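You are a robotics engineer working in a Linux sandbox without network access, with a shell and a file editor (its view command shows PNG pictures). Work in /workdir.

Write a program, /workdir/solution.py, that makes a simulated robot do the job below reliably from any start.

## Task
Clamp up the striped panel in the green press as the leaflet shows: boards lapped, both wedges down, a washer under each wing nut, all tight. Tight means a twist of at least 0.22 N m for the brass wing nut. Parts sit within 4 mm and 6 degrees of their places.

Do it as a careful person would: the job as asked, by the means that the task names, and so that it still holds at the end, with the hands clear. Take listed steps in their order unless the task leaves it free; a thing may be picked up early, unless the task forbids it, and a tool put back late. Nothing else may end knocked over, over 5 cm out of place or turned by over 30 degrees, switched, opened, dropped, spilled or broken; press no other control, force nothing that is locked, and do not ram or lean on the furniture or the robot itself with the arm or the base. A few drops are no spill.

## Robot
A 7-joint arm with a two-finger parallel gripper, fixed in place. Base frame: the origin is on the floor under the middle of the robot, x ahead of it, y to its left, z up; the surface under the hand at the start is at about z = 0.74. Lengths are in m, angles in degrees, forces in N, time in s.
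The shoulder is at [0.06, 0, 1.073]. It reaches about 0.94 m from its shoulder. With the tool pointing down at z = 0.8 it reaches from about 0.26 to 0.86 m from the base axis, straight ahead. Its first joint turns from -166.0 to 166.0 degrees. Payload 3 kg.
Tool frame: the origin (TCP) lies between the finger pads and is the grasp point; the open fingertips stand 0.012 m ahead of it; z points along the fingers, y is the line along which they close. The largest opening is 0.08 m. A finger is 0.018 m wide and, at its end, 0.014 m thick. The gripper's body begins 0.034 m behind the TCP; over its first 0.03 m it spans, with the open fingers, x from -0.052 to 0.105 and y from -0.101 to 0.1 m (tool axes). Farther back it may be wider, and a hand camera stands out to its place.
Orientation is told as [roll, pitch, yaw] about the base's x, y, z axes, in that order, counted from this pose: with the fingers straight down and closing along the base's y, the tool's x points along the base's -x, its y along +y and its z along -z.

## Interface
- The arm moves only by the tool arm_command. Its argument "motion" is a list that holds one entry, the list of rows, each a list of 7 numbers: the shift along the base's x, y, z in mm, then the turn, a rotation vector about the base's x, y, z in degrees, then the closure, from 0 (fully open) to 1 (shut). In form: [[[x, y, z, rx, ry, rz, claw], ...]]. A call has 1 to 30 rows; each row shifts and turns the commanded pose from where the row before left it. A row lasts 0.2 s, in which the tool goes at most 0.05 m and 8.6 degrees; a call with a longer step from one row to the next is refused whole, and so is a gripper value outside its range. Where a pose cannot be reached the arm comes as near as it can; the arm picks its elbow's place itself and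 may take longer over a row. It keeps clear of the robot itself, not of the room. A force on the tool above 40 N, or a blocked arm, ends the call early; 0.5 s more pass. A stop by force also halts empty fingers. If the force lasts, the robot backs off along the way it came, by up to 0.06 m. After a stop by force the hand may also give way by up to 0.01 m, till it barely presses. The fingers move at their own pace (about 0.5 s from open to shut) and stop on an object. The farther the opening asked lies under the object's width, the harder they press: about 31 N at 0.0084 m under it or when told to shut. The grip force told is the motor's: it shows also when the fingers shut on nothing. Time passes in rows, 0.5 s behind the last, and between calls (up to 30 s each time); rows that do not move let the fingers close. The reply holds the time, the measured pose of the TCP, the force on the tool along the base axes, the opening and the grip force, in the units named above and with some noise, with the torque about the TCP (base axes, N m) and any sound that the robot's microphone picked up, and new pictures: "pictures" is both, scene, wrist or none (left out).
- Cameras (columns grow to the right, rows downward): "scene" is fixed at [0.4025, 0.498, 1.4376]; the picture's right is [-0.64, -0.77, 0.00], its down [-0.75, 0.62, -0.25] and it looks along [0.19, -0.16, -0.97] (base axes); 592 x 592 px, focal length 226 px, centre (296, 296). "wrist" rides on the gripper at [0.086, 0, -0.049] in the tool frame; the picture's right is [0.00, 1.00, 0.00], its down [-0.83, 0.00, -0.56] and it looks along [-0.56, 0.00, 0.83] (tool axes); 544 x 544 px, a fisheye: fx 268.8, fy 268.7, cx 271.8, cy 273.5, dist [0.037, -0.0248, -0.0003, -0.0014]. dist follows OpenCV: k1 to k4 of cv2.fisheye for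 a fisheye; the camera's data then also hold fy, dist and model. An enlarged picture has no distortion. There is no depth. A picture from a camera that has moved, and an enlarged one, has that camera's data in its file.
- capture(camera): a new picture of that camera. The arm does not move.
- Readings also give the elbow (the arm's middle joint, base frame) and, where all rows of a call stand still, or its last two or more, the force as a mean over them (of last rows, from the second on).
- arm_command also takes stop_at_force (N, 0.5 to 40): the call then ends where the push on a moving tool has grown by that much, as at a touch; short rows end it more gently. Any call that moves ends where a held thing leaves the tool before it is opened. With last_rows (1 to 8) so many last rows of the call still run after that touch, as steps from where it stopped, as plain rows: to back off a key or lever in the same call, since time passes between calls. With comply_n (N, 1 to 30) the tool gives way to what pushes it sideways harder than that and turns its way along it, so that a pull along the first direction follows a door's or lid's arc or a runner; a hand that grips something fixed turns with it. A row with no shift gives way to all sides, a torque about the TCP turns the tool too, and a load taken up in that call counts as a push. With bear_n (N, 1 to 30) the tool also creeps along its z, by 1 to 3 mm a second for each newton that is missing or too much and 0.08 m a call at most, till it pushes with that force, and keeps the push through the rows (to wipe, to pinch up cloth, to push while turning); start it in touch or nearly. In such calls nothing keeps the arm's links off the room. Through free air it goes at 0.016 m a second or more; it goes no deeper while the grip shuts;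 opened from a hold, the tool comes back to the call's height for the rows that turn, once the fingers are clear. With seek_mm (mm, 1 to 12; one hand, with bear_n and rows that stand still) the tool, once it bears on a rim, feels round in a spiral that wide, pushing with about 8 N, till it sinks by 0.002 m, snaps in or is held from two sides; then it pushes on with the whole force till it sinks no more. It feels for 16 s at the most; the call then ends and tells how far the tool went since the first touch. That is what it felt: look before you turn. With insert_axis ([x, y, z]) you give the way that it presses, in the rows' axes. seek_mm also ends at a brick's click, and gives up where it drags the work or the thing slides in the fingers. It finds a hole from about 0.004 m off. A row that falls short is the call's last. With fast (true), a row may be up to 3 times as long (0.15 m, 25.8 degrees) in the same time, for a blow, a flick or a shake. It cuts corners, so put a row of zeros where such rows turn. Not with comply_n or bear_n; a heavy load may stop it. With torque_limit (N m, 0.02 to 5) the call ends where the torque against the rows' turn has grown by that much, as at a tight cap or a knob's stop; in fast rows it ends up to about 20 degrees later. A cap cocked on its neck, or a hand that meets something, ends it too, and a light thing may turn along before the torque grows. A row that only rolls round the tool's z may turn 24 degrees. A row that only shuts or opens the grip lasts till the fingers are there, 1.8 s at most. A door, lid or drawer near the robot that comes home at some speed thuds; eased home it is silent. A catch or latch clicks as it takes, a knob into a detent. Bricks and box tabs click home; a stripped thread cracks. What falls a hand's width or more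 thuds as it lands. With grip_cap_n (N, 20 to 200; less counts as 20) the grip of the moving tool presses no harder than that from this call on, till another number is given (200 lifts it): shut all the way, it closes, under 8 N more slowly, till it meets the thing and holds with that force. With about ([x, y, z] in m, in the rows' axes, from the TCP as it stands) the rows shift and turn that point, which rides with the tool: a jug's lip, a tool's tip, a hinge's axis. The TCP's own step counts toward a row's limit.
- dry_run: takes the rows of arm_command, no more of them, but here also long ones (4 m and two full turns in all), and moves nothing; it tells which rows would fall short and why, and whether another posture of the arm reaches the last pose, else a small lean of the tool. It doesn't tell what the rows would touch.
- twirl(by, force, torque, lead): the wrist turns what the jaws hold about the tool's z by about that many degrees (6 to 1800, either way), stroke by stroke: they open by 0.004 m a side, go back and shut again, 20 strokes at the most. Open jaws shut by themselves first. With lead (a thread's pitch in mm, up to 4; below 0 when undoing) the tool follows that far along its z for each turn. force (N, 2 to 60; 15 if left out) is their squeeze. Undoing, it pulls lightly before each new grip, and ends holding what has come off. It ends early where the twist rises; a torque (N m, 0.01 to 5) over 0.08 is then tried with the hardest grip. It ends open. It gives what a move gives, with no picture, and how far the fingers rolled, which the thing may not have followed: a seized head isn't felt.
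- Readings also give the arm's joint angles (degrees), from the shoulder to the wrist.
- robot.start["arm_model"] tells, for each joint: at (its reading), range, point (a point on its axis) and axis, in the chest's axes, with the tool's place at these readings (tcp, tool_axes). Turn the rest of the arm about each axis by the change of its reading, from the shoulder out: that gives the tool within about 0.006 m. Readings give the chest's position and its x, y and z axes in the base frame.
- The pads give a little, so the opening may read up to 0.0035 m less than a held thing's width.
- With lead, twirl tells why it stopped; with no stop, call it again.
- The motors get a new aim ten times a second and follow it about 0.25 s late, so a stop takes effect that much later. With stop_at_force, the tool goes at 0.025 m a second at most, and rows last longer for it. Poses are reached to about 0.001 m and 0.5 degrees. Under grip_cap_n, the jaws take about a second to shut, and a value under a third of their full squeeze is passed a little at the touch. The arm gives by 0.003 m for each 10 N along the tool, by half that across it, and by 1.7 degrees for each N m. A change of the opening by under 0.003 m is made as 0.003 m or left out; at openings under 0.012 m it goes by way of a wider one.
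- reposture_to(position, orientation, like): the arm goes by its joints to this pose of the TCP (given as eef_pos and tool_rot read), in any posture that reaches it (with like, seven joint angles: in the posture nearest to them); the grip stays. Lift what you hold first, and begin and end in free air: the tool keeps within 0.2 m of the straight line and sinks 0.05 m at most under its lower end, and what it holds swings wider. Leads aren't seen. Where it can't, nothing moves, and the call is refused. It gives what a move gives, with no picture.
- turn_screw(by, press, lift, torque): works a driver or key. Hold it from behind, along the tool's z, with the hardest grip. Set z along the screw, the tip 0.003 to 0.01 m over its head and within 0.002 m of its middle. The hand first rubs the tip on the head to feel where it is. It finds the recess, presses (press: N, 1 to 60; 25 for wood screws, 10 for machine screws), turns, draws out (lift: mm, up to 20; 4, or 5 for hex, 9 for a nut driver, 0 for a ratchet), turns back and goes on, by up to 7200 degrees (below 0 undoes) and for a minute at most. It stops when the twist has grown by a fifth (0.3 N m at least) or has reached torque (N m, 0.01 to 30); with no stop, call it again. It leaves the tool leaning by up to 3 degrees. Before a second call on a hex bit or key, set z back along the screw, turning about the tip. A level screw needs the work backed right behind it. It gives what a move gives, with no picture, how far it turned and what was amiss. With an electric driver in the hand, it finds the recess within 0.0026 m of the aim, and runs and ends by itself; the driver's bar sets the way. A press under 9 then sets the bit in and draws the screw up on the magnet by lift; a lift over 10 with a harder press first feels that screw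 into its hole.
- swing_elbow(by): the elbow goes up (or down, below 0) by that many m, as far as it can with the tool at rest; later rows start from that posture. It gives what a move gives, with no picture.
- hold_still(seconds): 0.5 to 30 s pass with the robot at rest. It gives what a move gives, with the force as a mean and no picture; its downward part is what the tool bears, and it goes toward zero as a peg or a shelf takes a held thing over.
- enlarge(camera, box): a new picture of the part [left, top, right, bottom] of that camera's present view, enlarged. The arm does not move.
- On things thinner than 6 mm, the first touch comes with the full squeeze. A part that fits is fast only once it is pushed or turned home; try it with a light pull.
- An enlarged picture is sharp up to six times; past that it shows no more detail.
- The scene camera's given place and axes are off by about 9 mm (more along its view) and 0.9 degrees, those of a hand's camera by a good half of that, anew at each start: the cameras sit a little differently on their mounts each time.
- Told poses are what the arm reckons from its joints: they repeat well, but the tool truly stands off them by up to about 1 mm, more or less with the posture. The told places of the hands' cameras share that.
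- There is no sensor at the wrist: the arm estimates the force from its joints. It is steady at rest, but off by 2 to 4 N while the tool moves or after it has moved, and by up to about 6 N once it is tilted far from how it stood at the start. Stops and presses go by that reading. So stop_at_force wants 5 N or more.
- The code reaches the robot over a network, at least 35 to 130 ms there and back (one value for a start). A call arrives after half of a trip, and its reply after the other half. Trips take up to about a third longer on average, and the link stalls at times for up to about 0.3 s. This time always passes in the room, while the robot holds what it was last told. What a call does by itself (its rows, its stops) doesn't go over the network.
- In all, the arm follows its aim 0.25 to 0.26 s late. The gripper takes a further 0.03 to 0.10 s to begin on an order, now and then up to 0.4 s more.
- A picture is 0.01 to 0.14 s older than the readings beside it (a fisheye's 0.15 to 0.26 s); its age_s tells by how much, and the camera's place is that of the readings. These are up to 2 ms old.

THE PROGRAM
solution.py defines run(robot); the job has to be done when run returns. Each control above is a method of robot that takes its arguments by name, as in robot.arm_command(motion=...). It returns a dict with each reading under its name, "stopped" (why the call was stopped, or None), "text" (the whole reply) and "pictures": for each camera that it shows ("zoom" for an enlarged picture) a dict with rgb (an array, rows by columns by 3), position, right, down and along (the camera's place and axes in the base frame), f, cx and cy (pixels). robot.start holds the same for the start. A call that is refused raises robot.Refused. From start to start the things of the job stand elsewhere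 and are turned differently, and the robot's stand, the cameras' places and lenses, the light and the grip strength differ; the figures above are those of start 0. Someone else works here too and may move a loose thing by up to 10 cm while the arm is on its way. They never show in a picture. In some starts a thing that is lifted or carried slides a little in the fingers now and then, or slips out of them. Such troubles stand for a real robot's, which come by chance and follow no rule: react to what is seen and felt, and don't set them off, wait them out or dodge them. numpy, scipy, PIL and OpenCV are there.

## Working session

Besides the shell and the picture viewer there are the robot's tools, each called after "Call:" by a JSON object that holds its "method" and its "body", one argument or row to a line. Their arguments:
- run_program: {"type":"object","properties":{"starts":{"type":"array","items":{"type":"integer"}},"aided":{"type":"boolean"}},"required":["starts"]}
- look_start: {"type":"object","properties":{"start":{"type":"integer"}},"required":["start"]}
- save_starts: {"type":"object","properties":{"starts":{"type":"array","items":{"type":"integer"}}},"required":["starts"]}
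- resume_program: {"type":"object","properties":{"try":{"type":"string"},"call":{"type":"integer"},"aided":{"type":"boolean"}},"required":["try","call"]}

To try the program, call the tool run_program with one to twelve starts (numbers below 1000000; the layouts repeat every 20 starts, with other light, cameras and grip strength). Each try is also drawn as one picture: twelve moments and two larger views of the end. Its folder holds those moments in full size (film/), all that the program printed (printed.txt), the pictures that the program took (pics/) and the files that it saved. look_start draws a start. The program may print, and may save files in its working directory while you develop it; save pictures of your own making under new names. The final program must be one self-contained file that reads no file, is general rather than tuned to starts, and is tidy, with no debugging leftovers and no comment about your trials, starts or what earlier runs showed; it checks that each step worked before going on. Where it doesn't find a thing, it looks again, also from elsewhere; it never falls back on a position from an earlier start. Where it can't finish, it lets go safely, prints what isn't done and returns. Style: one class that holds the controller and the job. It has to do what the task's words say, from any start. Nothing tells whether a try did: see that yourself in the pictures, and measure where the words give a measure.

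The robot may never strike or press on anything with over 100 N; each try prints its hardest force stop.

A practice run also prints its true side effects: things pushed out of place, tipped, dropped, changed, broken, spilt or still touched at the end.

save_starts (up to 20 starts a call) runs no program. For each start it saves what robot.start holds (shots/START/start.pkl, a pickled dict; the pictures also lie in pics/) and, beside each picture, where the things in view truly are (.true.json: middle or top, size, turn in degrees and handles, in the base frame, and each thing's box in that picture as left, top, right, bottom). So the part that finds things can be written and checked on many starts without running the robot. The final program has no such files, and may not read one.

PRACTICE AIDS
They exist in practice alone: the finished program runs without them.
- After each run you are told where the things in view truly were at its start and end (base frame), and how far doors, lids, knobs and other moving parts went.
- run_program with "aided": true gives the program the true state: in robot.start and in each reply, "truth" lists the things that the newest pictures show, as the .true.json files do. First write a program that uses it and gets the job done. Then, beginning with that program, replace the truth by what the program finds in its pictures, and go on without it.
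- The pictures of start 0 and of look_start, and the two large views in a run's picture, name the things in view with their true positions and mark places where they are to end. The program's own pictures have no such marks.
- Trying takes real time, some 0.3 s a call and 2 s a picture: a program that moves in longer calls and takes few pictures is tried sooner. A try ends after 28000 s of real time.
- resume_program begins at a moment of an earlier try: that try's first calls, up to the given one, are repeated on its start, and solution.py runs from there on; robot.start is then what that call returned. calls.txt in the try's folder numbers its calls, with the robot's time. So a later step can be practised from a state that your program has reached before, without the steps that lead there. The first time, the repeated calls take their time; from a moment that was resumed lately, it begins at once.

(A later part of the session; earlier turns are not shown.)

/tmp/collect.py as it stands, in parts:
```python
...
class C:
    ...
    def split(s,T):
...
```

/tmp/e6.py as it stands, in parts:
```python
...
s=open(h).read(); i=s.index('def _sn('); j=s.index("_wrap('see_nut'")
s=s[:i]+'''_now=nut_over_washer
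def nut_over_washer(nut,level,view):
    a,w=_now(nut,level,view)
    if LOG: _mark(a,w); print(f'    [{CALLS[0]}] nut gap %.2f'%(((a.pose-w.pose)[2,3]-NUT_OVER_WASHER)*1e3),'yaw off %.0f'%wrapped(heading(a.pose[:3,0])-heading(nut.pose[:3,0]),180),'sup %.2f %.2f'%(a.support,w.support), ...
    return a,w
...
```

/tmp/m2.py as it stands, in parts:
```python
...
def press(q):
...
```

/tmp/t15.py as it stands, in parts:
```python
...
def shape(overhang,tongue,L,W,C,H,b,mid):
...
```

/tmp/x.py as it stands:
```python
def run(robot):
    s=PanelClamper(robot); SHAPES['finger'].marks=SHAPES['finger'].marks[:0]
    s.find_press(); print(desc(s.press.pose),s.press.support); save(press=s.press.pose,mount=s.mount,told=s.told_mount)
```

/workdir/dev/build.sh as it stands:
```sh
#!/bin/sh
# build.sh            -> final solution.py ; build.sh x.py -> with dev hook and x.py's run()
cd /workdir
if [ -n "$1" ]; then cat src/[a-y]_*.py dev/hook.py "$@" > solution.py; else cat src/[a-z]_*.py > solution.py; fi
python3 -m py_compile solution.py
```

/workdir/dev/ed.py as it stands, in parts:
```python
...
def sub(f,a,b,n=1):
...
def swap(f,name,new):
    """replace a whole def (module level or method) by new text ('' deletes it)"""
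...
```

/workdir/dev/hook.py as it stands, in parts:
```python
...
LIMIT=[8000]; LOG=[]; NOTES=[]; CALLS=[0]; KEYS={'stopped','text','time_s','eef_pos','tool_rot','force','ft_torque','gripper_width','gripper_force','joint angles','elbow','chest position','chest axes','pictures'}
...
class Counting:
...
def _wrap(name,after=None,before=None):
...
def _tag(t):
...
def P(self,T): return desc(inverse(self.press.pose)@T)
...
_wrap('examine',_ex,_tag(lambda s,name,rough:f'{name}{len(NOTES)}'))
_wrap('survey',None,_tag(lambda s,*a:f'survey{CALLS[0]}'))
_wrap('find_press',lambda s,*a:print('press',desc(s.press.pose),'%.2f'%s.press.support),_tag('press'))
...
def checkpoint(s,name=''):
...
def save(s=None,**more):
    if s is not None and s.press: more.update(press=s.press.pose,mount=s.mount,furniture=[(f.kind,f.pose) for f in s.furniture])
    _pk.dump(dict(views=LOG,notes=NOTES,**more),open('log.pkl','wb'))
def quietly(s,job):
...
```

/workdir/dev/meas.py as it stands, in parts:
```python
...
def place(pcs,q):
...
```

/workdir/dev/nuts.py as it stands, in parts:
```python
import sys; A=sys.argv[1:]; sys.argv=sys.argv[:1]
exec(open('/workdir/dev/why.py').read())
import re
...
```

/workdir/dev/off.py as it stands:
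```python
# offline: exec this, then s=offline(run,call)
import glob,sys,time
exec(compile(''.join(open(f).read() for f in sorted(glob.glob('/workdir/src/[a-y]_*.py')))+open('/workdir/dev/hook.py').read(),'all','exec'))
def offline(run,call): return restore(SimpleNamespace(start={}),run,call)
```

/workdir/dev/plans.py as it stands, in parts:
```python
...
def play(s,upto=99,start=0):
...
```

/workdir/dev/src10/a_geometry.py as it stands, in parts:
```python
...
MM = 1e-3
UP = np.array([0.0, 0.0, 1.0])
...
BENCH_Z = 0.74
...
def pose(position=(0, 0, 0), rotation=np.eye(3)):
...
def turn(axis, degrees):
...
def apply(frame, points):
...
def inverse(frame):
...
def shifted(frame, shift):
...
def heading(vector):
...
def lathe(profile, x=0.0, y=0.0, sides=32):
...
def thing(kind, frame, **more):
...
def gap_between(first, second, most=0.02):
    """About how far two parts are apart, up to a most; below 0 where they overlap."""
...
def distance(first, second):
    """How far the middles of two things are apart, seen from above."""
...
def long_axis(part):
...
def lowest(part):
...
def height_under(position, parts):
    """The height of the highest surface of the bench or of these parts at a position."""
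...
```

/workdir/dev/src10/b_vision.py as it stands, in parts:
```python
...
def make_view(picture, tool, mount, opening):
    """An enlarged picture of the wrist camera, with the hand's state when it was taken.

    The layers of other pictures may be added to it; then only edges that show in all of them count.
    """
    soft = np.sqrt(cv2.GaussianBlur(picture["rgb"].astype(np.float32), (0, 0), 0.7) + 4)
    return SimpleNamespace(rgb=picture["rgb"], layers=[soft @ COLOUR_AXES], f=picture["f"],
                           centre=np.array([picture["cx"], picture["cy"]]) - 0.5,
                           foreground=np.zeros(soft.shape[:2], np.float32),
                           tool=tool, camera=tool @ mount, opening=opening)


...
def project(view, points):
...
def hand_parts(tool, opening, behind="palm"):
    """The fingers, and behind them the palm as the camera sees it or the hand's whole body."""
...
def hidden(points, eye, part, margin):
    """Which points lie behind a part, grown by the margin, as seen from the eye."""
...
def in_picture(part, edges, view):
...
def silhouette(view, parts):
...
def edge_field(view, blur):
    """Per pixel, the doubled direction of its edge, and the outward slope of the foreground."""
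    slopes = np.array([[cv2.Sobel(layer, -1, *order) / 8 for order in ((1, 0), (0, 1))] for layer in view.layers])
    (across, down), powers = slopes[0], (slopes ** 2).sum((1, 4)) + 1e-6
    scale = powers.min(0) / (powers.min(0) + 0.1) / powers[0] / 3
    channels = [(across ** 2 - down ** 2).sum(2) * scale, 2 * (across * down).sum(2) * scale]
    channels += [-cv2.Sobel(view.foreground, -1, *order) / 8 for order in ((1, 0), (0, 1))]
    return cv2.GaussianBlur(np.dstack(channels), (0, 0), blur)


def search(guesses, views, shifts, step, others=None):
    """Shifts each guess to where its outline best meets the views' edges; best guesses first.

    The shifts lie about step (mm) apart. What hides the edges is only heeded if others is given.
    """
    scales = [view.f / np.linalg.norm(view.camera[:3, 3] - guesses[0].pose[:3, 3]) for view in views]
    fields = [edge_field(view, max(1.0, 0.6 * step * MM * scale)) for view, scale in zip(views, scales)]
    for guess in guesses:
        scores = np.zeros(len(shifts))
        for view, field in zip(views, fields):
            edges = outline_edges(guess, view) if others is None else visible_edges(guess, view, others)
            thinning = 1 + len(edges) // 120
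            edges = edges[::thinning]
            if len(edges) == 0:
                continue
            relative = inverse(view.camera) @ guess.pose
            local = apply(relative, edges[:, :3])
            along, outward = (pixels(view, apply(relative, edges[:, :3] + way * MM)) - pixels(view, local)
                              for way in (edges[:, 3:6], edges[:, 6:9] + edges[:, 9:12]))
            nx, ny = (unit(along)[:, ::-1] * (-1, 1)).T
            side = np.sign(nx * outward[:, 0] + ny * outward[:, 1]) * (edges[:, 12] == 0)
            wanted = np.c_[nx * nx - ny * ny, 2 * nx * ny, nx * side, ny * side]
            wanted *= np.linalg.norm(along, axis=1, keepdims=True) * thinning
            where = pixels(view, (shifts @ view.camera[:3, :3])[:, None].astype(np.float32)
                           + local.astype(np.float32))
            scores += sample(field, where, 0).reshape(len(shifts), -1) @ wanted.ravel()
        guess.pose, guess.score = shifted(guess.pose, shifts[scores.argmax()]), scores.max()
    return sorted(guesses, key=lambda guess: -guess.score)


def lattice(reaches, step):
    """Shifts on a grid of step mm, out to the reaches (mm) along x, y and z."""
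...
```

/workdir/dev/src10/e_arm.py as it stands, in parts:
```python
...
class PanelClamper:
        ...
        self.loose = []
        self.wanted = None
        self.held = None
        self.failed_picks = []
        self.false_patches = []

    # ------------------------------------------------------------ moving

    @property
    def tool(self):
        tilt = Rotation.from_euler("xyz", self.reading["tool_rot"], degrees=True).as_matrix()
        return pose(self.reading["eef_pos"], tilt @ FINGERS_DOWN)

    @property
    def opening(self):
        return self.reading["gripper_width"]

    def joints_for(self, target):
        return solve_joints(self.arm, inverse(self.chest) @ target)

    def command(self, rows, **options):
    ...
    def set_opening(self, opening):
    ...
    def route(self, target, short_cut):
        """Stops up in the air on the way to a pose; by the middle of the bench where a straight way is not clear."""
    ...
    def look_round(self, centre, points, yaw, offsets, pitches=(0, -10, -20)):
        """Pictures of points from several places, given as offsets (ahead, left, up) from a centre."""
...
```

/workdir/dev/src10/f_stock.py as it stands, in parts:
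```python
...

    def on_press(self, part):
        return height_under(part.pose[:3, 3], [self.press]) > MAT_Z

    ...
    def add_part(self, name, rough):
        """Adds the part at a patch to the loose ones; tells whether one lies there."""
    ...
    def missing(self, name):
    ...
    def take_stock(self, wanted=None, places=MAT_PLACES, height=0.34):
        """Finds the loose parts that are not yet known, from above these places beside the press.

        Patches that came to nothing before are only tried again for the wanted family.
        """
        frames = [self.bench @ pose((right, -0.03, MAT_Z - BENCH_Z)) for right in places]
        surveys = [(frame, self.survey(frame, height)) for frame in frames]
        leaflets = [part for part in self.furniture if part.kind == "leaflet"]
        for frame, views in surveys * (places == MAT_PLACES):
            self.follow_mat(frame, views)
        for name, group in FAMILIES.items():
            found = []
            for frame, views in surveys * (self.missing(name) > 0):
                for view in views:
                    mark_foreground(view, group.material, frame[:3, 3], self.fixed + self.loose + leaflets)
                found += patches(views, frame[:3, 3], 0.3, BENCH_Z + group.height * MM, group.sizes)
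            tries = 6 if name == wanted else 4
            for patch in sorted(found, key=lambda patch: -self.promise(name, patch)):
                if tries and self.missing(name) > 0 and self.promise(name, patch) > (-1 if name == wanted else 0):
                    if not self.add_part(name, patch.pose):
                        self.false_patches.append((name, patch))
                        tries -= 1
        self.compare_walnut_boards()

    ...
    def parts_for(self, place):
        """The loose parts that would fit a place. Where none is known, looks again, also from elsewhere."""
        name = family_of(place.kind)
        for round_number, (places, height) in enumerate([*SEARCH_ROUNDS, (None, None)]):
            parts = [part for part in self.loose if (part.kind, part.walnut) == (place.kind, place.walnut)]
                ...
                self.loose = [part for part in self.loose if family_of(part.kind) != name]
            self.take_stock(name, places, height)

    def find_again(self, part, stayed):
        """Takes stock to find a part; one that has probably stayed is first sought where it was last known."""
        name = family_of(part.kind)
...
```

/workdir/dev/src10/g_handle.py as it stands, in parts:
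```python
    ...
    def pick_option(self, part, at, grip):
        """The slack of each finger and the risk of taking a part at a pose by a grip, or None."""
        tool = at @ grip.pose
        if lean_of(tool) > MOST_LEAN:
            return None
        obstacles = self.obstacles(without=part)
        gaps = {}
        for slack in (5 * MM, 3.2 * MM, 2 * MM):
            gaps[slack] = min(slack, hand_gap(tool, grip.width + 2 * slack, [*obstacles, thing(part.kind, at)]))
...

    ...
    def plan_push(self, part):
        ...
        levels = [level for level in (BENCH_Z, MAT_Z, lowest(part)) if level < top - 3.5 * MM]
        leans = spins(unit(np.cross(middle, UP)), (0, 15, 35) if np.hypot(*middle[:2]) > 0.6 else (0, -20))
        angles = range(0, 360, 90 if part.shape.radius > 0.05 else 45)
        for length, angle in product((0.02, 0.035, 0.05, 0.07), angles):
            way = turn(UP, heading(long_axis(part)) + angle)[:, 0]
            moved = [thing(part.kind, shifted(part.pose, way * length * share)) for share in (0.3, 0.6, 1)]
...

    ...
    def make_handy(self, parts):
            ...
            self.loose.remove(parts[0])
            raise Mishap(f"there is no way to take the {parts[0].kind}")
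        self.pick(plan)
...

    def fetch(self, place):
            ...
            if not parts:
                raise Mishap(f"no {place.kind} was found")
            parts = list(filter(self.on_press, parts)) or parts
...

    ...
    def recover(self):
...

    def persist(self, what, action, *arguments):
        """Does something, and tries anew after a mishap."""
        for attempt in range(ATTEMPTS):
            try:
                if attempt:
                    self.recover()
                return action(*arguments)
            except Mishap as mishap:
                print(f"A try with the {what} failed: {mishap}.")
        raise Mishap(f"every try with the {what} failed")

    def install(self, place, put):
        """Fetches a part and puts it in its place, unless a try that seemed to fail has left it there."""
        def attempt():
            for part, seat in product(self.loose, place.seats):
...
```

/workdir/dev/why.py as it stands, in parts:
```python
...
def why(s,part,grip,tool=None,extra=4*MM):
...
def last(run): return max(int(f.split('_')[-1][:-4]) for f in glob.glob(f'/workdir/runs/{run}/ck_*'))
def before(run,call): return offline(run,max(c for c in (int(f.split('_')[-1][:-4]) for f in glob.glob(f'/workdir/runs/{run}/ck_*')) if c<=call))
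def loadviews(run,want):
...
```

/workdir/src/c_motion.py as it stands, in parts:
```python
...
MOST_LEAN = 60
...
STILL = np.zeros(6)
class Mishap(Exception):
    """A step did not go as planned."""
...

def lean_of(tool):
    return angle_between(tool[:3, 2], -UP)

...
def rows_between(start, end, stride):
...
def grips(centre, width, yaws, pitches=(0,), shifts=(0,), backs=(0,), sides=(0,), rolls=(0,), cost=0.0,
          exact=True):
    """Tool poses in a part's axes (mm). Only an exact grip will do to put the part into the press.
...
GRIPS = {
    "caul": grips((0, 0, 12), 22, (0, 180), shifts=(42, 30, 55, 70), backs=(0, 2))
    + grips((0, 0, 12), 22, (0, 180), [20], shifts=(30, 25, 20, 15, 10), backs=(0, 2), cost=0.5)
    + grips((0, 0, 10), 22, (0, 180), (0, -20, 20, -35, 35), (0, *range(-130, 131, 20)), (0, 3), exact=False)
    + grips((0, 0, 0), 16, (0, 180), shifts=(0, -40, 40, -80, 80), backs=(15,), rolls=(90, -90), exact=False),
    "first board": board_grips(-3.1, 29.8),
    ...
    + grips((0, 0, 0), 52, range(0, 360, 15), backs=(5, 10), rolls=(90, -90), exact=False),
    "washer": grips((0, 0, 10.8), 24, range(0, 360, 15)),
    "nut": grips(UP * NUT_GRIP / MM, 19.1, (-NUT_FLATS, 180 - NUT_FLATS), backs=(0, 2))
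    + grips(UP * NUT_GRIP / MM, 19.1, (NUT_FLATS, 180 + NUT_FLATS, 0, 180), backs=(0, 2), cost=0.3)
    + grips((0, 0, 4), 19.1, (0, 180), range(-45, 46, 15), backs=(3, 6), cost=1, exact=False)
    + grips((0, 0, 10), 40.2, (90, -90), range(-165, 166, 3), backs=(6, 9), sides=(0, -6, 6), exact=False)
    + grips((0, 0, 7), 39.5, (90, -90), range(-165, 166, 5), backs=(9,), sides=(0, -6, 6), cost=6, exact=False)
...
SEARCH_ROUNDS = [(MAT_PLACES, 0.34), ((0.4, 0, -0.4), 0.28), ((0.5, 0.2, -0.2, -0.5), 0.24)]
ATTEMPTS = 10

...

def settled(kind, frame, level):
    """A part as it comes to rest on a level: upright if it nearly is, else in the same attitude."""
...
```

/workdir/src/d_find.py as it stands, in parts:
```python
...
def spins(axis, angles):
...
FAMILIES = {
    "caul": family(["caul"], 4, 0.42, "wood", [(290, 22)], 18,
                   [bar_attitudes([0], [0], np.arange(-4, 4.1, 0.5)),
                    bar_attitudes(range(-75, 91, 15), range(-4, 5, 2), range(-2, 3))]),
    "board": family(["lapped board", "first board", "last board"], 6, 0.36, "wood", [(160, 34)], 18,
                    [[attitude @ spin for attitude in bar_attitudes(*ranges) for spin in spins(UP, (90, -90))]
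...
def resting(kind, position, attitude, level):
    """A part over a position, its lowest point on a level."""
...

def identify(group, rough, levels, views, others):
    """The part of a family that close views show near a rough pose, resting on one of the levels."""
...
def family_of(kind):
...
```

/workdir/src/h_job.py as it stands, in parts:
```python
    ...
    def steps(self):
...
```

```bash
cd /workdir && cat > /tmp/t.py <<'E'
import sys; sys.argv=sys.argv[:1]
exec(open('/workdir/dev/why.py').read())
import re,os
for f in sorted(glob.glob('runs/*/out.txt')+glob.glob('runs/*/printed.txt')):
    L=open(f).read().splitlines(); run=f.split('/')[1]
    for i,l in enumerate(L):
        m=re.search(r'\[(\d+)\] arm_command stopped: stopped in row (\d+): the held thing left.*?\[(.*?)\]',l)
        if m:
            c=int(m[1]); C=open(f'runs/{run}/calls.txt').read().splitlines()
            try: s=before(run,c); pos=apply(inverse(s.press.pose),np.array(eval(m[3])))*1e3
            except Exception as e: pos=None
            nx=[x for x in L[i:i+12] if re.match(r'\[\d+\] \w+\d',x)][:1]
            print(run,c,'row',m[2],pos,re.sub(' +',' ',nx[0])[:95] if nx else '')
E
python3 /tmp/t.py; grep -l "slipped out" runs/*/out.txt; sed -n '918,927p' runs/039_start139/calls.txt | cut -c1-120; ls -d runs/0[23]*_* | wc -l
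```

```text
029_start23 518 row 4 [438.82 131.    23.71] [529] washer20 washer [438.07 129.74 -2.15] [ 0. 0.2 84.6] sup 0.90 cpu 0.4 
029_start23 693 row 9 [252.57 -75.31 109.79] 
029_start34 164 row 4 [296.57 -48.53 110.62] [175] caul20 caul [295.89 -14.77 -3.34] [ 0.2 0.1 88.3] sup 0.88 cpu 0.5 
030_start42 743 row 3 [127.62  59.    91.61] [758] nut27 nut [132.24 55.76 56.73] [ 0.2 -0.1 37.5] sup 0.78 cpu 0.8 
030_start42 773 row 3 [125.43  57.64  87.71] [796] nut28 nut [132.29 56.14 57.44] [ -0.5 -0.3 -132.9] sup 0.71 cpu 0.7 
030_start42 817 row 11 [  0.66  -0.33 247.19] 
030_start45 326 row 4 [-336.76   25.36  109.92] [337] board23 lapped board [-343.05 26.11 -4.24] [ 0.2 0.3 97.1] sup 0.64 cpu 2.9 
030_start46 863 row 19 [128.97 -57.16 110.63] [874] nut28 nut [139.87 -55.74 57.86] [ 0.4 0.3 37.2] sup 0.75 cpu 0.8 
030_start46 887 row 4 [131.19 -52.56 132.44] [897] nut29 nut [315.36 38.31 0.08] [ 52.6 -33.2 -160.6] sup 0.00 cpu 2.3 REJECTED
030_start46 979 row 14 [263.14  20.91 107.12] [990] nut37 nut [279.83 8.61 -1.21] [ 60.5 0.1 -177.3] sup 0.00 cpu 2.6 REJECTED
030_start51 308 row 4 [-363.99 -132.79   25.2 ] [319] board23 lapped board W [-372.12 -130.92 -4.29] [ 0.1 -0.1 85.7] sup 0.64 cpu 3.1 
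030_start55 168 row 5 [296.32 -39.04 113.11] [179] caul21 caul [305.7 -1.53 10.79] [-76.6 -5.9 91. ] sup 0.18 cpu 1.8 REJECTED
030_start55 295 row 5 [-233.49  -19.09  111.62] [306] board27 first board W [-246.38 -13.77 -4.71] [ 0.1 -0.2 -0.2] sup 0.58 cpu 3.0 
030_start58 960 row 27 [-134.81   53.81  117.82] [971] nut28 nut [-143.93 56.05 56.01] [ 0. 0. -107.7] sup 0.72 cpu 0.9 
032_start21 179 row 23 [-255.09  -56.56   51.15] [202] wedge21 wedge [-253.47 -53.62 0.75] [-10.2 86.4 79. ] sup 0.93 cpu 0.9 
032_start30 190 row 1 [-448.8    25.99   22.4 ] [213] board22 lapped board [-448.23 56.75 -9.98] [ 0.2 -23.7 0.6] sup 0.65 cpu 4.3 
034_start73 228 row 6 [-395.89   85.57  110.82] [253] board20 lapped board [-451.28 110.66 -3.95] [-0.1 0.1 -7.5] sup 0.70 cpu 3.9 
034_start73 341 row 8 [-238.13   40.53  111.83] [366] board21 lapped board W [-315.64 59.64 -4.95] [ 0.1 -0.2 1.4] sup 0.62 cpu 3.2 
034_start73 478 row 11 [-315.81  -92.52   76.57] [501] wedge23 wedge [-350.05 -39.22 0.26] [ 90. 0.7 120.3] sup 0.90 cpu 0.8 
039_start130 517 row 7 [368.86  39.14 104.9 ] [540] washer22 washer [430.73 -5.25 -2.08] [-0. 0.2 44.9] sup 0.90 cpu 0.4 
039_start130 615 row 11 [197.91 -16.4  107.7 ] [638] washer30 washer [234.47 5.65 -10.2 ] [-0.1 0.4 43.5] sup 0.88 cpu 0.5 
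039_start139 925 row 9 [253.22  69.67 106.34] [950] nut24 nut [270.63 76.92 -5.94] [ -0.2 -0. -158. ] sup 0.76 cpu 0.8 
039_start139 958 row 3 [271.08  74.62  97.55] [981] nut25 nut [263.34 104.26 -0.45] [123.9 -0.1 179.8] sup 0.69 cpu 2.7 
039_start139 989 row 6 [284.61  86.91 104.65] [1012] nut26 nut [266.01 74.26 -2.87] [-89.8 -20.1 166.6] sup 0.67 cpu 2.8 
039_start139 1040 row 4 [279.08  72.43 104.95] [1065] nut28 nut [264.07 98.76 -0.49] [-123.8 0.4 14.9] sup 0.69 cpu 2.9 
runs/030_start42/out.txt
918 1367.9 s arm_command
919 1372.1 s arm_command
920 1372.2 s enlarge
921 1373.3 s arm_command
922 1375.7 s arm_command
923 1376.9 s arm_command
924 1378.3 s arm_command
925 1380.7 s arm_command
926 1381.7 s arm_command
927 1383.3 s arm_command
98
```

```bash
cd /workdir
cat > /tmp/e.py <<'E'
exec(open('/workdir/dev/ed.py').read())
sub('c','''    "washer": grips((0, 0, 10.8), 24, range(0, 360, 15)),
''','''    "washer": grips((0, 0, 10.8), 24, range(0, 360, 15))
    + [grip for pitch in (-15, -28, 25, 35, 45) for grip in
       grips((0, 0, 9 * np.sin(np.radians(abs(pitch))) - 1.2), 24, range(0, 360, 15), [pitch],
             [np.copysign(6, pitch)], [12], exact=False)],
''')
sub('g','''        tool = at @ grip.pose
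        if lean_of(tool) > MOST_LEAN:
            return None
        obstacles = self.obstacles(without=part)
        gaps = {}
''','''        if lean_of(at @ grip.pose) > MOST_LEAN:
            return None
        obstacles = self.obstacles(without=part)
        at = shifted(at, UP * sunk_by(thing(part.kind, at), obstacles))
        tool, gaps = at @ grip.pose, {}
''')
sub('c','''def settled(kind''','''def sunk_by(part, supports):
    """How far a thin part seems to lie under the surface that it rests on."""
    depth = height_under(part.pose[:3, 3], supports) - lowest(part) if part.kind == "washer" else 0.0
    return depth if 0 < depth < 2 * MM else 0.0


def settled(kind''')
E
python3 /tmp/e.py; cat > /tmp/t.py <<'E'
import sys; sys.argv=sys.argv[:1]
exec(open('/workdir/dev/plans.py').read())
for g in GRIPS['washer'][::24]:
    c=apply(g.pose,np.array([(-9,0,12),(9,0,12)])*MM)*1e3; print(c.round(1).tolist(),g.cost)
s=offline('039_start130',663); print(play(s,16,14))
E
python3 /tmp/t.py; time python3 dev/lies.py washer 60
```

```text
[[9.0, 0.0, -1.2], [-9.0, 0.0, -1.2]] 0.0
[[14.7, 0.0, 3.5], [-2.7, 0.0, -1.2]] 4.5
[[13.9, 0.0, 7.3], [-1.9, 0.0, -1.2]] 4.933333333333334
[[2.2, 0.0, -1.2], [-14.2, 0.0, 6.4]] 4.833333333333333
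[[1.4, 0.0, -1.2], [-13.4, 0.0, 9.1]] 5.166666666666667
[[0.4, 0.0, -1.2], [-12.4, 0.0, 11.5]] 5.5
w2r2.3 w[c8 r2.7 l15 t0 d2]3r2.2
Counter({(0, 0, False): 35, (1, 0, False): 25}) 5.445547467000004
real	0m52.650s
user	1m41.385s
sys	0m2.410s
```

```bash
cd /workdir && time timeout 560 python3 dev/lies.py nut 40
```

```text
2 (0, 0) [182.41  81.69 -14.32] [   0.    0. -144.] n:THERE IS NO WA 2.8687289170000003
3 (5, -30) [177.77  78.32  -9.73] [90.   5.  33.9] n:THERE IS NO WA 1.3788236709999993
4 (-5, -15) [198.35 123.82  -1.81] [ 105.    -5.  -141.4] n[push [ 31. -39.]][c63 r2.9 l25 t105 d2][c18 r4.0 l48 t18 d0] 30.762556266
6 (0, -15) [-185.74  -34.04   -2.12] [105.   -0.   -4.5] n:THERE IS NO WA 1.7050921499999996
10 (5, -10) [175.58  85.4   -8.89] [ 110.     5.  -175.4] n:THERE IS NO WA 1.4883479040000012
11 (5, 0) [-197.44   26.38   -7.51] [120.    5.   53.3] n:THERE IS NO WA 3.244520616999999
27 (5, -30) [-183.53  -98.49   -9.94] [ 90.    5.  -24.8] n[push [18. -8.]][c20 r2.5 l6 t26 d6] 5.777846413000006
28 (-5, -30) [226.37  69.08  -2.19] [90.  -5.  18.1] n[push [ -9. -18.]][c14 r2.3 l19 t12 d5] 24.071994048000008
38 (0, 0) [-178.73   57.29  -14.32] [  0.    0.  -24.3] n:THERE IS NO WA 2.653060742000008
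Counter({(1, 0, False): 22, (0, 0, False): 7, (0, 0, True): 6, (2, 0, False): 2, (1, 1, False): 2, (2, 1, False): 1}) 30.762556266
real	2m6.326s
user	4m6.036s
sys	0m4.421s
```

```bash
cd /workdir && cat > /tmp/e.py <<'E'
exec(open('/workdir/dev/ed.py').read())
sub('g','''(0, 15, 35) if np.hypot(*middle[:2]) > 0.6 else (0, -20))
''','''(0, 15, 35) if np.hypot(*middle[:2]) > 0.6 else (0, -20))
        if gap_between(part, self.press, 0.05) < 0.05:
            leans += spins(self.press.pose[:3, 1] * np.sign(apply(inverse(self.press.pose), middle)[0]), (28, 45))
''')
E
python3 /tmp/e.py; time timeout 560 python3 dev/lies.py nut 40 2 3 6 10 11 38 | cut -c1-250
```

```text
nut [177.77  78.32  -9.73] [90.   5.  33.9] r 0.494
  exact {'lean': 12}
  other {'lean': 1828, 'finger/press': 342, 'finger/bench': 492, 'finger/mat': 132}
[177.77  78.32  -9.73] [90.   5.  33.9] [('mat', '[330.05 -10.18 -11.07] [-0.1 -0.  -3.5]')]
0
nut [177.77  78.32  -9.73] [90.   5.  33.9] r 0.494
  exact {'lean': 12}
  other {'lean': 1828, 'finger/press': 342, 'finger/bench': 492, 'finger/mat': 132}
[] 0
nut [-185.74  -34.04   -2.12] [105.   -0.   -4.5] r 0.511
  exact {'lean': 12}
  other {'lean': 1882, 'finger/mat': 177, 'finger/press': 500, 'finger/bench': 235}
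[-185.74  -34.04   -2.12] [105.   -0.   -4.5] [('mat', '[-314.84  -10.22  -11.71] [-0.1 -0.  -0.5]')]
0
nut [132.  -56.   56.1] [0. 0. 0.] r 0.371
  exact {'reach2': 2, 'ok': 10}
  other {'finger/washer': 18, 'reach': 297, 'ok': 481, 'finger/caul': 2, 'lean': 1566, 'reach2': 163, 'body/nut': 78, 'body/wedge': 35, 'body/press': 154}
[] 491
nut [-197.44   26.38   -7.51] [120.    5.   53.3] r 0.534
  exact {'lean': 12}
  other {'lean': 2044, 'finger/bench': 518, 'finger/mat': 216, 'finger/press': 14, 'finger/caul': 2}
[-197.44   26.38   -7.51] [120.    5.   53.3] [('mat', '[-330.44   -9.43  -11.4 ] [-0.1 -0.   3.8]')]
0
nut [-197.44   26.38   -7.51] [120.    5.   53.3] r 0.534
  exact {'lean': 12}
  other {'lean': 2044, 'finger/bench': 518, 'finger/mat': 216, 'finger/press': 14, 'finger/caul': 2}
[] 0
nut [-178.73   57.29  -14.32] [  0.    0.  -24.3] r 0.592
  exact {'finger/press': 2, 'finger/mat': 6, 'body/press': 4}
  other {'finger/bench': 118, 'finger/mat': 366, 'lean': 1566, 'finger/press': 744}
[-178.73   57.29  -14.32] [  0.    0.  -24.3] [('mat', '[-321.22   -4.21  -11.79] [-0.   0.   0.8]')]
0
nut [-178.73   57.29  -14.32] [  0.    0.  -24.3] r 0.592
  exact {'finger/press': 2, 'finger/mat': 6, 'body/press': 4}
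  other {'finger/bench': 118, 'finger/mat': 366, 'lean': 1566, 'finger/press': 744}
[] 0
nut [182.41  81.69 -14.32] [   0.    0. -144.] r 0.500
  exact {'body/press': 4, 'finger/mat': 8}
  other {'finger/bench': 118, 'finger/mat': 379, 'lean': 1566, 'finger/press': 715, 'finger/caul': 12, 'body/press': 4}
[182.41  81.69 -14.32] [   0.    0. -144.] [('mat', '[330.09 -14.73 -11.58] [-0.  -0.1  2.4]')]
0
nut [132.  -56.   56.1] [0. 0. 0.] r 0.374
  exact {'reach': 2, 'ok': 8, 'reach2': 2}
  other {'finger/washer': 20, 'reach': 230, 'reach2': 184, 'ok': 537, 'lean': 1566, 'body/nut': 80, 'body/wedge': 31, 'body/press': 146}
[] 545
nut [175.58  85.4   -8.89] [ 110.     5.  -175.4] r 0.522
  exact {'lean': 12}
  other {'lean': 1924, 'finger/bench': 722, 'finger/press': 148}
[175.58  85.4   -8.89] [ 110.     5.  -175.4] [('mat', '[338.16  -2.5  -11.6 ] [ 0.  -0.  -1.3]')]
0
nut [132.  -56.   56.1] [0. 0. 0.] r 0.375
  exact {'reach2': 2, 'ok': 10}
  other {'finger/washer': 18, 'reach': 355, 'ok': 472, 'finger/caul': 2, 'lean': 1566, 'reach2': 146, 'body/nut': 76, 'body/wedge': 25, 'body/press': 134}
[] 482
2 (0, 0) [182.41  81.69 -14.32] [   0.    0. -144.] n[push [ 3. 20.]][c13 r3.8 l50 t0 d0] 53.962573583
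3 (5, -30) [177.77  78.32  -9.73] [90.   5.  33.9] n:THERE IS NO WA 7.1987851890000005
6 (0, -15) [-185.74  -34.04   -2.12] [105.   -0.   -4.5] n[push [ -6. -70.]][c14 r2.3 l57 t12 d0] 60.457130621999994
10 (5, -10) [175.58  85.4   -8.89] [ 110.     5.  -175.4] n[push [-2. 20.]][c25 r3.1 l18 t36 d5] 50.234671078000005
11 (5, 0) [-197.44   26.38   -7.51] [120.    5.   53.3] n:THERE IS NO WA 6.2789815019999935
38 (0, 0) [-178.73   57.29  -14.32] [  0.    0.  -24.3] n:THERE IS NO WA 8.080837275999997
Counter({(1, 1, False): 3, (0, 0, True): 3}) 60.457130621999994
real	1m45.516s
user	3m6.954s
sys	0m0.587s
```

```bash
cd /workdir && cat > /tmp/e.py <<'E'
exec(open('/workdir/dev/ed.py').read())
swap('a','height_under','''
def height_under(positions, parts):
    """The height of the highest surface of the bench or of these parts at a position, or at each of many."""
    height = np.full(np.shape(positions)[:-1], BENCH_Z)
    for part in parts:
        start = apply(inverse(part.pose), np.multiply(positions, (1, 1, 0)))
        for faces in part.shape.planes:
            rise, room = faces[:, :3] @ part.pose[2, :3], -faces[:, 3] - start @ faces[:, :3].T
            top = (room[..., rise > 0.01] / rise[rise > 0.01]).min(-1)
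            height = np.where((rise * top[..., None] < room + 0.1 * MM).all(-1), np.maximum(height, top), height)
    return height[()]
''')
sub('b','''                           foreground=np.zeros(soft.shape[:2], np.float32),
''','''                           foreground=np.zeros(soft.shape[:2], np.float32), novel=np.ones(soft.shape[:2], np.uint8),
''')
sub('b','scale = powers.min(0) / (powers.min(0) + 0.1) / powers[0] / 3','scale = view.novel * powers.min(0) / (powers.min(0) + 0.1) / powers[0] / 3')
sub('b','''def search(guesses''','''def ignore_edges(view, known):
    """Leaves the edges of known parts out of the searches in a view."""
    for part in known:
        edges = in_picture(part, part.shape.edges, view)
        for other in known:
            edges = edges[~hidden(apply(part.pose, edges[:, :3]), view.camera[:3, 3], other, -1.5 * MM)]
        ends = edges[:, None, :3] + (edges[:, 3:6] * edges[:, 13:] * MM)[:, None] * [[-0.5], [0.5]]
        cv2.polylines(view.novel, project(view, apply(part.pose, ends)).round().astype(np.int32), False, 0, 5)


def search(guesses''')
sub('d','''def identify(group''','''def strays(group, centre, views, known):
    """Rough poses near a centre where a part of a family may lie on or against known things, the likeliest first."""
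    step, found = 4, []
    spots = centre * (1, 1, 0) + lattice((100, 100, 0), step)
    floors = height_under(spots, known)
    levels, shares = np.unique((floors / step).round(3) * step, return_counts=True)
    places = np.vstack([spots[floors < level + 3 * MM] + UP * level for level in levels[shares > 20]])
    half = max(length for length, _ in group.sizes) / 2
    attitudes = spins(UP, np.arange(0, 180, 250 / half)) if half > 50 else group.attitudes[0]
    for view in views:
        ignore_edges(view, known)
    for guess in search([resting(group.kinds[0], (0, 0), attitude, 0) for attitude in attitudes], views, places, step):
        if all(distance(guess, other) > 0.02 for other in found):
            found.append(guess)
    return [pose(guess.pose[:3, 3], turn(UP, heading(long_axis(guess)))) for guess in found]


def identify(group''')
swap('f','find_again','''
    def seek_stray(self, name, centre):
        """Seeks a part that may have fallen onto the press or onto other parts near a place."""
        centre = np.array([*centre[:2], BENCH_Z + 0.03])
        offsets = [(-0.11, 0.1, 0.22), (-0.04, 0, 0.26), (-0.11, -0.1, 0.22)]
        views = self.look_round(centre, centre + lathe([(150, 0)]) * MM, heading(centre), offsets)
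        for rough in strays(FAMILIES[name], centre, views, self.mats + self.fixed + self.loose)[:3]:
            if self.add_part(name, rough):
                return

    def find_again(self, part, stayed):
        """Takes stock to find a part; one that has probably stayed is first sought where it was last known."""
        name = family_of(part.kind)
        level = height_under(part.pose[:3, 3], self.mats + self.fixed)
        rough = pose((*part.pose[:2, 3], level + 0.01), turn(UP, heading(long_axis(part))))
        if not (stayed and self.add_part(name, rough)):
            self.take_stock(name)
            if self.missing(name) > 0:
                self.seek_stray(name, rough[:3, 3])
''')
E
python3 /tmp/e.py; cat dev/full.py dev/smoke.py
```

```text
def run(robot):
    s=PanelClamper(Counting(robot)); quietly(s,s.work)
def run(robot):
    s=PanelClamper(Counting(robot)); LIMIT[0]=520; quietly(s,s.work)
```

```bash
cd /workdir && cat > /tmp/e.py <<'E'
exec(open('/workdir/dev/ed.py').read())
sub('c','''def lean_of(tool)''','''class Impasse(Mishap):
    """A part is not found, or cannot be taken."""


def lean_of(tool)''')
sub('g','raise Mishap(f"there is no way to take','raise Impasse(f"there is no way to take')
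sub('g','raise Mishap(f"no {place.kind} was found")','raise Impasse(f"no {place.kind} was found")')
swap('g','persist','''
    def persist(self, what, action, *arguments):
        """Does something, and tries anew after a mishap."""
        mishaps = []
        while len(mishaps) < MOST_MISHAPS and mishaps.count(Impasse) < MOST_IMPASSES:
            try:
                if mishaps:
                    self.recover()
                return action(*arguments)
            except Mishap as mishap:
                print(f"A try with the {what} failed: {mishap}.")
                mishaps.append(type(mishap))
        raise Mishap(f"every try with the {what} failed")
''')
sub('c','ATTEMPTS = 10','MOST_MISHAPS, MOST_IMPASSES = 10, 3')
sub('f','''            self.take_stock(name, places, height)
''','''            self.take_stock(name, places, height)
            for right in places * (round_number > 0):
                self.seek_stray(name, apply(self.bench, (right, 0, 0)))
''')
swap('f','seek_stray','''
    def seek_stray(self, name, centre):
        """If a part is missing, seeks it on the press and on other parts near a place."""
        if self.missing(name) > 0:
            centre = np.array([*centre[:2], BENCH_Z + 0.03])
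            offsets = [(-0.11, 0.1, 0.22), (-0.04, 0, 0.26), (-0.11, -0.1, 0.22)]
            views = self.look_round(centre, centre + lathe([(150, 0)]) * MM, heading(centre), offsets)
            for rough in strays(FAMILIES[name], centre, views, self.mats + self.fixed + self.loose)[:3]:
                if self.add_part(name, rough):
                    break
''')
sub('f','''            if self.missing(name) > 0:
                self.seek_stray(name, rough[:3, 3])
''','''            self.seek_stray(name, rough[:3, 3])
''')
sub('/workdir/dev/hook.py',"_wrap('survey'","_wrap('seek_stray',None,_tag(lambda s,*a:f'stray{CALLS[0]}'))\n_strays=strays; STRAYS=[]\ndef strays(g,c,V,K):\n    t=_tm.process_time(); r=_strays(g,c,V,K); STRAYS.append(dict(kind=g.kinds[0],centre=c,call=CALLS[0],known=[(k.kind,k.pose.copy()) for k in K])); print(f'[{CALLS[0]}] strays',g.kinds[0],len(r),'cpu %.0f'%(_tm.process_time()-t)); return r\n_wrap('survey'")
sub('/workdir/dev/hook.py',"notes=NOTES,**more","notes=NOTES,strays=STRAYS,**more")
E
python3 /tmp/e.py; cat > dev/drops.py <<'E'
def run(robot):
    import re
    s=PanelClamper(Counting(robot)); m=re.search(r'start(\d+)',_os.getcwd())
    k=int(m[1]) if m else int(abs(sum(robot.start['joint angles']))*1e3); g=np.random.default_rng(k); LIMIT[0]=LIM
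    early=k%2==0; focus=('caul','board','wedge') if early else ('wedge','washer','nut'); done={}
    travel,install=s.travel,s.install
    def tr(target,rest=0):
        n=len(s.placed)
        if s.held and family_of(s.held.kind) in focus and s.opening>2.5*MM and g.random()<((.55,.15,0) if early else (.9,.35,0))[done.get(n,0)]:
            done[n]=done.get(n,0)+1; rows,start=[],s.tool
            for t in [*s.route(target,True),target]: rows+=rows_between(start,t,40); start=t
            i=int(g.integers(2,len(rows)+1)); op=1-(s.held.grip.width+.012)/.08; rows=(rows+[STILL]*3)[:i+2]
            R=[[*map(float,r),1.0 if j<i else op] for j,r in enumerate(rows)]
            for f in range(0,len(R),30): s.reading=s.robot.arm_command(motion=[R[f:f+30]])
            print(f'  [{CALLS[0]}] DROPPED',s.held.kind,'row',i,P(s,s.tool)); s.set_opening(0); raise Mishap('injected drop')
        return travel(target,rest)
    def ins(place,put):
        try: return install(place,put)
        except Mishap as e:
            print('GAVE UP',place.kind); checkpoint(s,'gave up')
            if place.kind not in('washer','nut'): raise
            raise
    s.travel,s.install=tr,ins; s.run_down=s.tighten=lambda *a:0
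    if early: st=s.steps()[:5]; s.steps=lambda:st
    print(_os.getcwd()[-30:],k); quietly(s,s.work)
E
echo "LIM=900" > /tmp/lim.py; sh dev/build.sh /tmp/lim.py dev/drops.py; cat > /tmp/t.py <<'E'
import sys; sys.argv=sys.argv[:1]
exec(open('/workdir/dev/plans.py').read())
s=offline('039_start130',663); print(play(s,16,14))
s=offline('039_start139',last('039_start139'))
V=loadviews('039_start139',lambda v:v.tag=='press2' and 1300<v.call<1306)
print(len(V))
for name in ('nut','wedge','caul','board'):
    p=[q for q in s.placed if family_of(q.kind)==name][-1]
    for v in V: v.novel[:]=1
    r=strays(FAMILIES[name],p.pose[:3,3]+(.03,.02,0),V,[q for q in s.mats+s.fixed if q is not p]); print(P(s,p.pose),[P(s,x) for x in r[:3]])
cv2.imwrite('/tmp/a.png',V[0].rgb[...,::-1]*V[0].novel[...,None])
E
python3 /tmp/t.py
```

```text
w2r2.3 w[c8 r2.7 l15 t0 d2]3r2.2
1
[1353] strays nut 3 cpu 9
[-132.    -56.     55.84] [  0.    0.  107.2] ['[-180.28  -16.98  -14.48] [-0.   0.  84.2]', '[-143.73  -52.81   55.08] [   0.    -0.  -105.8]', '[-166.8   -42.44   35.06] [-0.   0.  94.2]']
[1353] strays wedge 11 cpu 2
[ 97.4 -22.   26.5] [0. 0. 0.] ['[ 66.7  111.8   72.69] [   0.     0.  -175.8]', '[ 18.55 112.66  72.67] [  0.    0.  174.2]', '[ -8.91 119.46  64.65] [   0.     0.  -165.8]']
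[1353] strays caul 26 cpu 8
[  0.81 -56.52  38.48] [  0.    0.3 179.9] ['[-19.29 -56.5   40.11] [   0.     0.  -179.2]', '[ -5.8  -81.98  56.13] [   0.     0.  -175.8]', '[ 21.31 -52.57  40.13] [  0.    0.  168.7]']
[1353] strays lapped board 15 cpu 6
[66.15  0.26 23.38] [ 0.7 -0.   0.2] ['[ 95.15 128.01  66.89] [ -0.  -0. -17.]', '[96.31 99.75 66.91] [   0.     0.  -176.4]', '[  3.62 137.28  66.84] [-0.  -0.  -7.7]']
```

View /tmp/a.png

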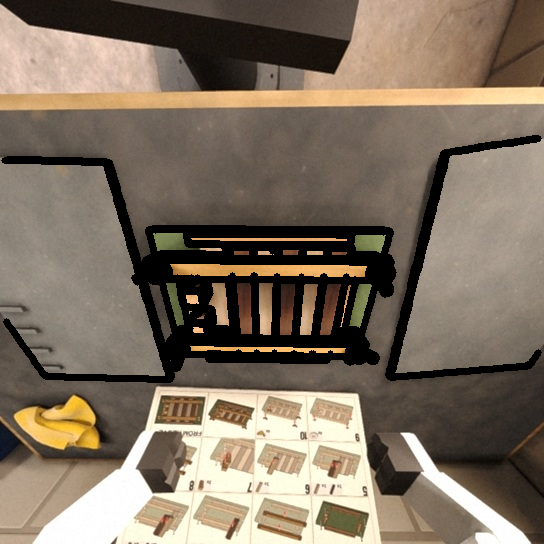

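```bash
cd /workdir && cat > /tmp/e.py <<'E'
exec(open('/workdir/dev/ed.py').read())
sub('b','''    """Leaves the edges of known parts out of the searches in a view."""
''','''    """Leaves the hand, the leaflet's print and the edges of known parts out of the searches in a view."""
    covered = silhouette(view, hand_parts(view.tool, view.opening) + [part for part in known if part.kind == "leaflet"])
    view.novel = 1 - cv2.dilate(covered, np.ones((7, 7), np.uint8))
''')
sub('f','strays(FAMILIES[name], centre, views, self.mats + self.fixed + self.loose)[:3]:','strays(FAMILIES[name], centre, views, supports)[:3]:')
sub('f','''            for rough in strays(''','''            supports = self.mats + self.fixed + self.loose
            for view in views:
                ignore_edges(view, supports + self.leaflets)
            for rough in strays(''')
sub('d','''    for view in views:
        ignore_edges(view, known)
''','')
sub('d','def strays(group, centre, views, known):','def strays(group, centre, views, supports):')
sub('d','height_under(spots, known)','height_under(spots, supports)')
sub('d','may lie on or against known things, the','may lie on the supports, the')
sub('f','''        leaflets = [part for part in self.furniture if part.kind == "leaflet"]
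''','')
sub('f','self.fixed + self.loose + leaflets)','self.fixed + self.loose + self.leaflets)')
sub('f','''    def on_press(self''','''    @property
    def leaflets(self):
        return [part for part in self.furniture if part.kind == "leaflet"]

    def on_press(self''')
E
python3 /tmp/e.py; echo "LIM=1100" > /tmp/lim.py; sh dev/build.sh /tmp/lim.py dev/drops.py
```

```text
(no output)
```

Call:
{"method": "run_program", "body": {
  "starts": [0,4,14]
}}

```text
start 0: the program crashed; ended at 783 s after 475 calls; force stops 0; side effects: none; picture: runs/040_start0/film.png
truly, at the start (base frame, m): walnut edge board middle [0.543, 0.47, 0.755], turned -82.0 degrees; pale lapped board middle [0.517, 0.66, 0.755], turned -82.0 degrees; walnut lapped board middle [0.288, 0.632, 0.755], turned -1.0 degrees; pale lapped board middle [0.534, 0.534, 0.755], turned -82.0 degrees; walnut lapped board middle [0.525, 0.597, 0.755], turned -82.0 degrees; pale edge board middle [0.398, 0.583, 0.755], turned 8.0 degrees; beech wedge middle [0.335, 0.464, 0.774], turned -123.0 degrees; beech wedge middle [0.321, 0.414, 0.774], turned 31.0 degrees; oak caul middle [0.536, 0.021, 0.756], turned 2.0 degrees; thick washer middle [0.564, -0.184, 0.758], turned -88.0 degrees; oak caul middle [0.538, -0.027, 0.756], turned 2.0 degrees; thick washer middle [0.604, -0.182, 0.758], turned -88.0 degrees; oak caul middle [0.54, -0.075, 0.756], turned 2.0 degrees; thick washer middle [0.643, -0.18, 0.758], turned -88.0 degrees; oak caul middle [0.542, -0.123, 0.756], turned 2.0 degrees; thick washer middle [0.683, -0.179, 0.758], turned -88.0 degrees
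truly, at the end (base frame, m): walnut edge board middle [0.501, 0.324, 0.783], turned -82.0 degrees; pale lapped board middle [0.517, 0.66, 0.755], turned -82.0 degrees; walnut lapped board middle [0.288, 0.632, 0.755], turned -1.0 degrees; pale lapped board middle [0.504, 0.292, 0.783], turned -83.0 degrees; walnut lapped board middle [0.514, 0.377, 0.828], turned -83.0 degrees; pale edge board middle [0.398, 0.583, 0.755], turned 8.0 degrees; beech wedge middle [0.335, 0.464, 0.774], turned -123.0 degrees; beech wedge middle [0.321, 0.414, 0.774], turned 31.0 degrees; oak caul middle [0.454, 0.236, 0.768], turned 97.0 degrees; thick washer middle [0.564, -0.184, 0.758], turned -88.0 degrees; oak caul middle [0.538, -0.027, 0.756], turned 2.0 degrees; thick washer middle [0.604, -0.182, 0.758], turned -88.0 degrees; oak caul middle [0.565, 0.25, 0.768], turned 97.0 degrees; thick washer middle [0.643, -0.18, 0.758], turned -88.0 degrees; oak caul middle [0.54, -0.074, 0.756], turned 10.0 degrees; thick washer middle [0.683, -0.179, 0.758], turned -88.0 degrees
/workdir/runs/040_start0 0
Traceback (most recent call last):
  File "solution.py", line 2331, in run
    print(_os.getcwd()[-30:],k); quietly(s,s.work)
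                                 ~~~~~~~^^^^^^^^^^
  File "solution.py", line 2304, in quietly
    finally: checkpoint(s,'end'); save(s)
             ~~~~~~~~~~^^^^^^^^^
  File "solution.py", line 2289, in checkpoint
    _pk.dump(d,open(f'ck_{CALLS[0]}.pkl','wb')); print(f'== call {CALLS[0]} t={s.reading["time_s"]:.0f} cpu={_tm.process_time():.0f} real={_tm.time()-T0:.0f}',name)
    ~~~~~~~~^^^^^^^^^^^^^^^^^^^^^^^^^^^^^^^^^^^
AttributeError: Can't get local object 'run.<locals>.tr'

start 4: the program crashed; ended at 783 s after 431 calls; force stops 11, the hardest at 53 N; side effects: none; picture: runs/040_start4/film.png
truly, at the start (base frame, m): walnut edge board middle [0.482, 0.423, 0.755], turned -83.0 degrees; pale lapped board middle [0.519, 0.643, 0.755], turned -66.0 degrees; walnut lapped board middle [0.238, 0.578, 0.755], turned 155.0 degrees; pale lapped board middle [0.474, 0.487, 0.755], turned -83.0 degrees; walnut lapped board middle [0.466, 0.55, 0.755], turned -83.0 degrees; pale edge board middle [0.338, 0.538, 0.755], turned 7.0 degrees; beech wedge middle [0.391, 0.628, 0.774], turned -60.0 degrees; beech wedge middle [0.246, 0.377, 0.774], turned -2.0 degrees; oak caul middle [0.398, -0.024, 0.756], turned 6.0 degrees; thick washer middle [0.439, -0.226, 0.758], turned -84.0 degrees; oak caul middle [0.403, -0.071, 0.756], turned 6.0 degrees; thick washer middle [0.479, -0.222, 0.758], turned -84.0 degrees; oak caul middle [0.408, -0.119, 0.756], turned 6.0 degrees; thick washer middle [0.518, -0.218, 0.758], turned -84.0 degrees; oak caul middle [0.413, -0.167, 0.756], turned 6.0 degrees; thick washer middle [0.557, -0.214, 0.758], turned -84.0 degrees
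truly, at the end (base frame, m): walnut edge board middle [0.482, 0.423, 0.755], turned -83.0 degrees; pale lapped board middle [0.519, 0.643, 0.755], turned -66.0 degrees; walnut lapped board middle [0.238, 0.578, 0.755], turned 155.0 degrees; pale lapped board middle [0.474, 0.487, 0.755], turned -83.0 degrees; walnut lapped board middle [0.466, 0.55, 0.755], turned -83.0 degrees; pale edge board middle [0.338, 0.538, 0.755], turned 7.0 degrees; beech wedge middle [0.391, 0.628, 0.774], turned -60.0 degrees; beech wedge middle [0.246, 0.377, 0.774], turned -2.0 degrees; oak caul middle [0.398, -0.024, 0.756], turned 6.0 degrees; thick washer middle [0.439, -0.226, 0.758], turned -84.0 degrees; oak caul middle [0.451, -0.157, 0.756], turned 6.0 degrees; thick washer middle [0.479, -0.222, 0.758], turned -84.0 degrees; oak caul middle [0.489, 0.152, 0.804], turned 93.0 degrees; thick washer middle [0.518, -0.218, 0.758], turned -84.0 degrees; oak caul middle [0.412, -0.161, 0.772], turned 6.0 degrees; thick washer middle [0.557, -0.214, 0.758], turned -84.0 degrees
/workdir/runs/040_start4 4
Traceback (most recent call last):
  File "solution.py", line 2331, in run
    print(_os.getcwd()[-30:],k); quietly(s,s.work)
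                                 ~~~~~~~^^^^^^^^^^
  File "solution.py", line 2304, in quietly
    finally: checkpoint(s,'end'); save(s)
             ~~~~~~~~~~^^^^^^^^^
  File "solution.py", line 2289, in checkpoint
    _pk.dump(d,open(f'ck_{CALLS[0]}.pkl','wb')); print(f'== call {CALLS[0]} t={s.reading["time_s"]:.0f} cpu={_tm.process_time():.0f} real={_tm.time()-T0:.0f}',name)
    ~~~~~~~~^^^^^^^^^^^^^^^^^^^^^^^^^^^^^^^^^^^
AttributeError: Can't get local object 'run.<locals>.tr'

start 14: the program crashed; ended at 751 s after 476 calls; force stops 0; side effects: none; picture: runs/040_start14/film.png
truly, at the start (base frame, m): walnut edge board middle [0.499, 0.424, 0.755], turned -82.0 degrees; pale lapped board middle [0.473, 0.614, 0.755], turned -82.0 degrees; walnut lapped board middle [0.285, 0.529, 0.755], turned 8.0 degrees; pale lapped board middle [0.49, 0.487, 0.755], turned -82.0 degrees; walnut lapped board middle [0.482, 0.551, 0.755], turned -82.0 degrees; pale edge board middle [0.354, 0.538, 0.755], turned 8.0 degrees; beech wedge middle [0.329, 0.406, 0.774], turned 130.0 degrees; beech wedge middle [0.279, 0.415, 0.774], turned -168.0 degrees; oak caul middle [0.486, 0.0, 0.756], turned 8.0 degrees; thick washer middle [0.536, -0.201, 0.758], turned -82.0 degrees; oak caul middle [0.493, -0.047, 0.756], turned 8.0 degrees; thick washer middle [0.575, -0.195, 0.758], turned -82.0 degrees; oak caul middle [0.5, -0.095, 0.756], turned 8.0 degrees; thick washer middle [0.614, -0.189, 0.758], turned -82.0 degrees; oak caul middle [0.507, -0.142, 0.756], turned 8.0 degrees; thick washer middle [0.653, -0.184, 0.758], turned -82.0 degrees
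truly, at the end (base frame, m): pale lapped board middle [0.456, 0.252, 0.783], turned -82.0 degrees; walnut lapped board middle [0.415, 0.276, 0.797], turned -54.0 degrees; walnut lapped board middle [0.46, 0.223, 0.783], turned -82.0 degrees; pale edge board middle [0.354, 0.538, 0.755], turned 8.0 degrees; beech wedge middle [0.329, 0.406, 0.774], turned 130.0 degrees; beech wedge middle [0.279, 0.415, 0.774], turned -168.0 degrees; oak caul middle [0.486, 0.0, 0.756], turned 8.0 degrees; thick washer middle [0.536, -0.201, 0.758], turned -82.0 degrees; oak caul middle [0.495, -0.047, 0.756], turned 8.0 degrees; thick washer middle [0.575, -0.195, 0.758], turned -82.0 degrees; thick washer middle [0.614, -0.189, 0.758], turned -82.0 degrees; oak caul middle [0.409, 0.19, 0.768], turned 98.0 degrees; thick washer middle [0.653, -0.184, 0.758], turned -82.0 degrees; brass wing nut middle [0.339, -0.222, 0.751], turned 97.0 degrees; brass wing nut middle [0.418, -0.218, 0.759], turned -82.0 degrees; brass wing nut middle [0.458, -0.212, 0.759], turned -82.0 degrees
/workdir/runs/040_start14 14
Traceback (most recent call last):
  File "solution.py", line 2331, in run
    print(_os.getcwd()[-30:],k); quietly(s,s.work)
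                                 ~~~~~~~^^^^^^^^^^
  File "solution.py", line 2304, in quietly
    finally: checkpoint(s,'end'); save(s)
             ~~~~~~~~~~^^^^^^^^^
  File "solution.py", line 2289, in checkpoint
    _pk.dump(d,open(f'ck_{CALLS[0]}.pkl','wb')); print(f'== call {CALLS[0]} t={s.reading["time_s"]:.0f} cpu={_tm.process_time():.0f} real={_tm.time()-T0:.0f}',name)
    ~~~~~~~~^^^^^^^^^^^^^^^^^^^^^^^^^^^^^^^^^^^
AttributeError: Can't get local object 'run.<locals>.tr'
```

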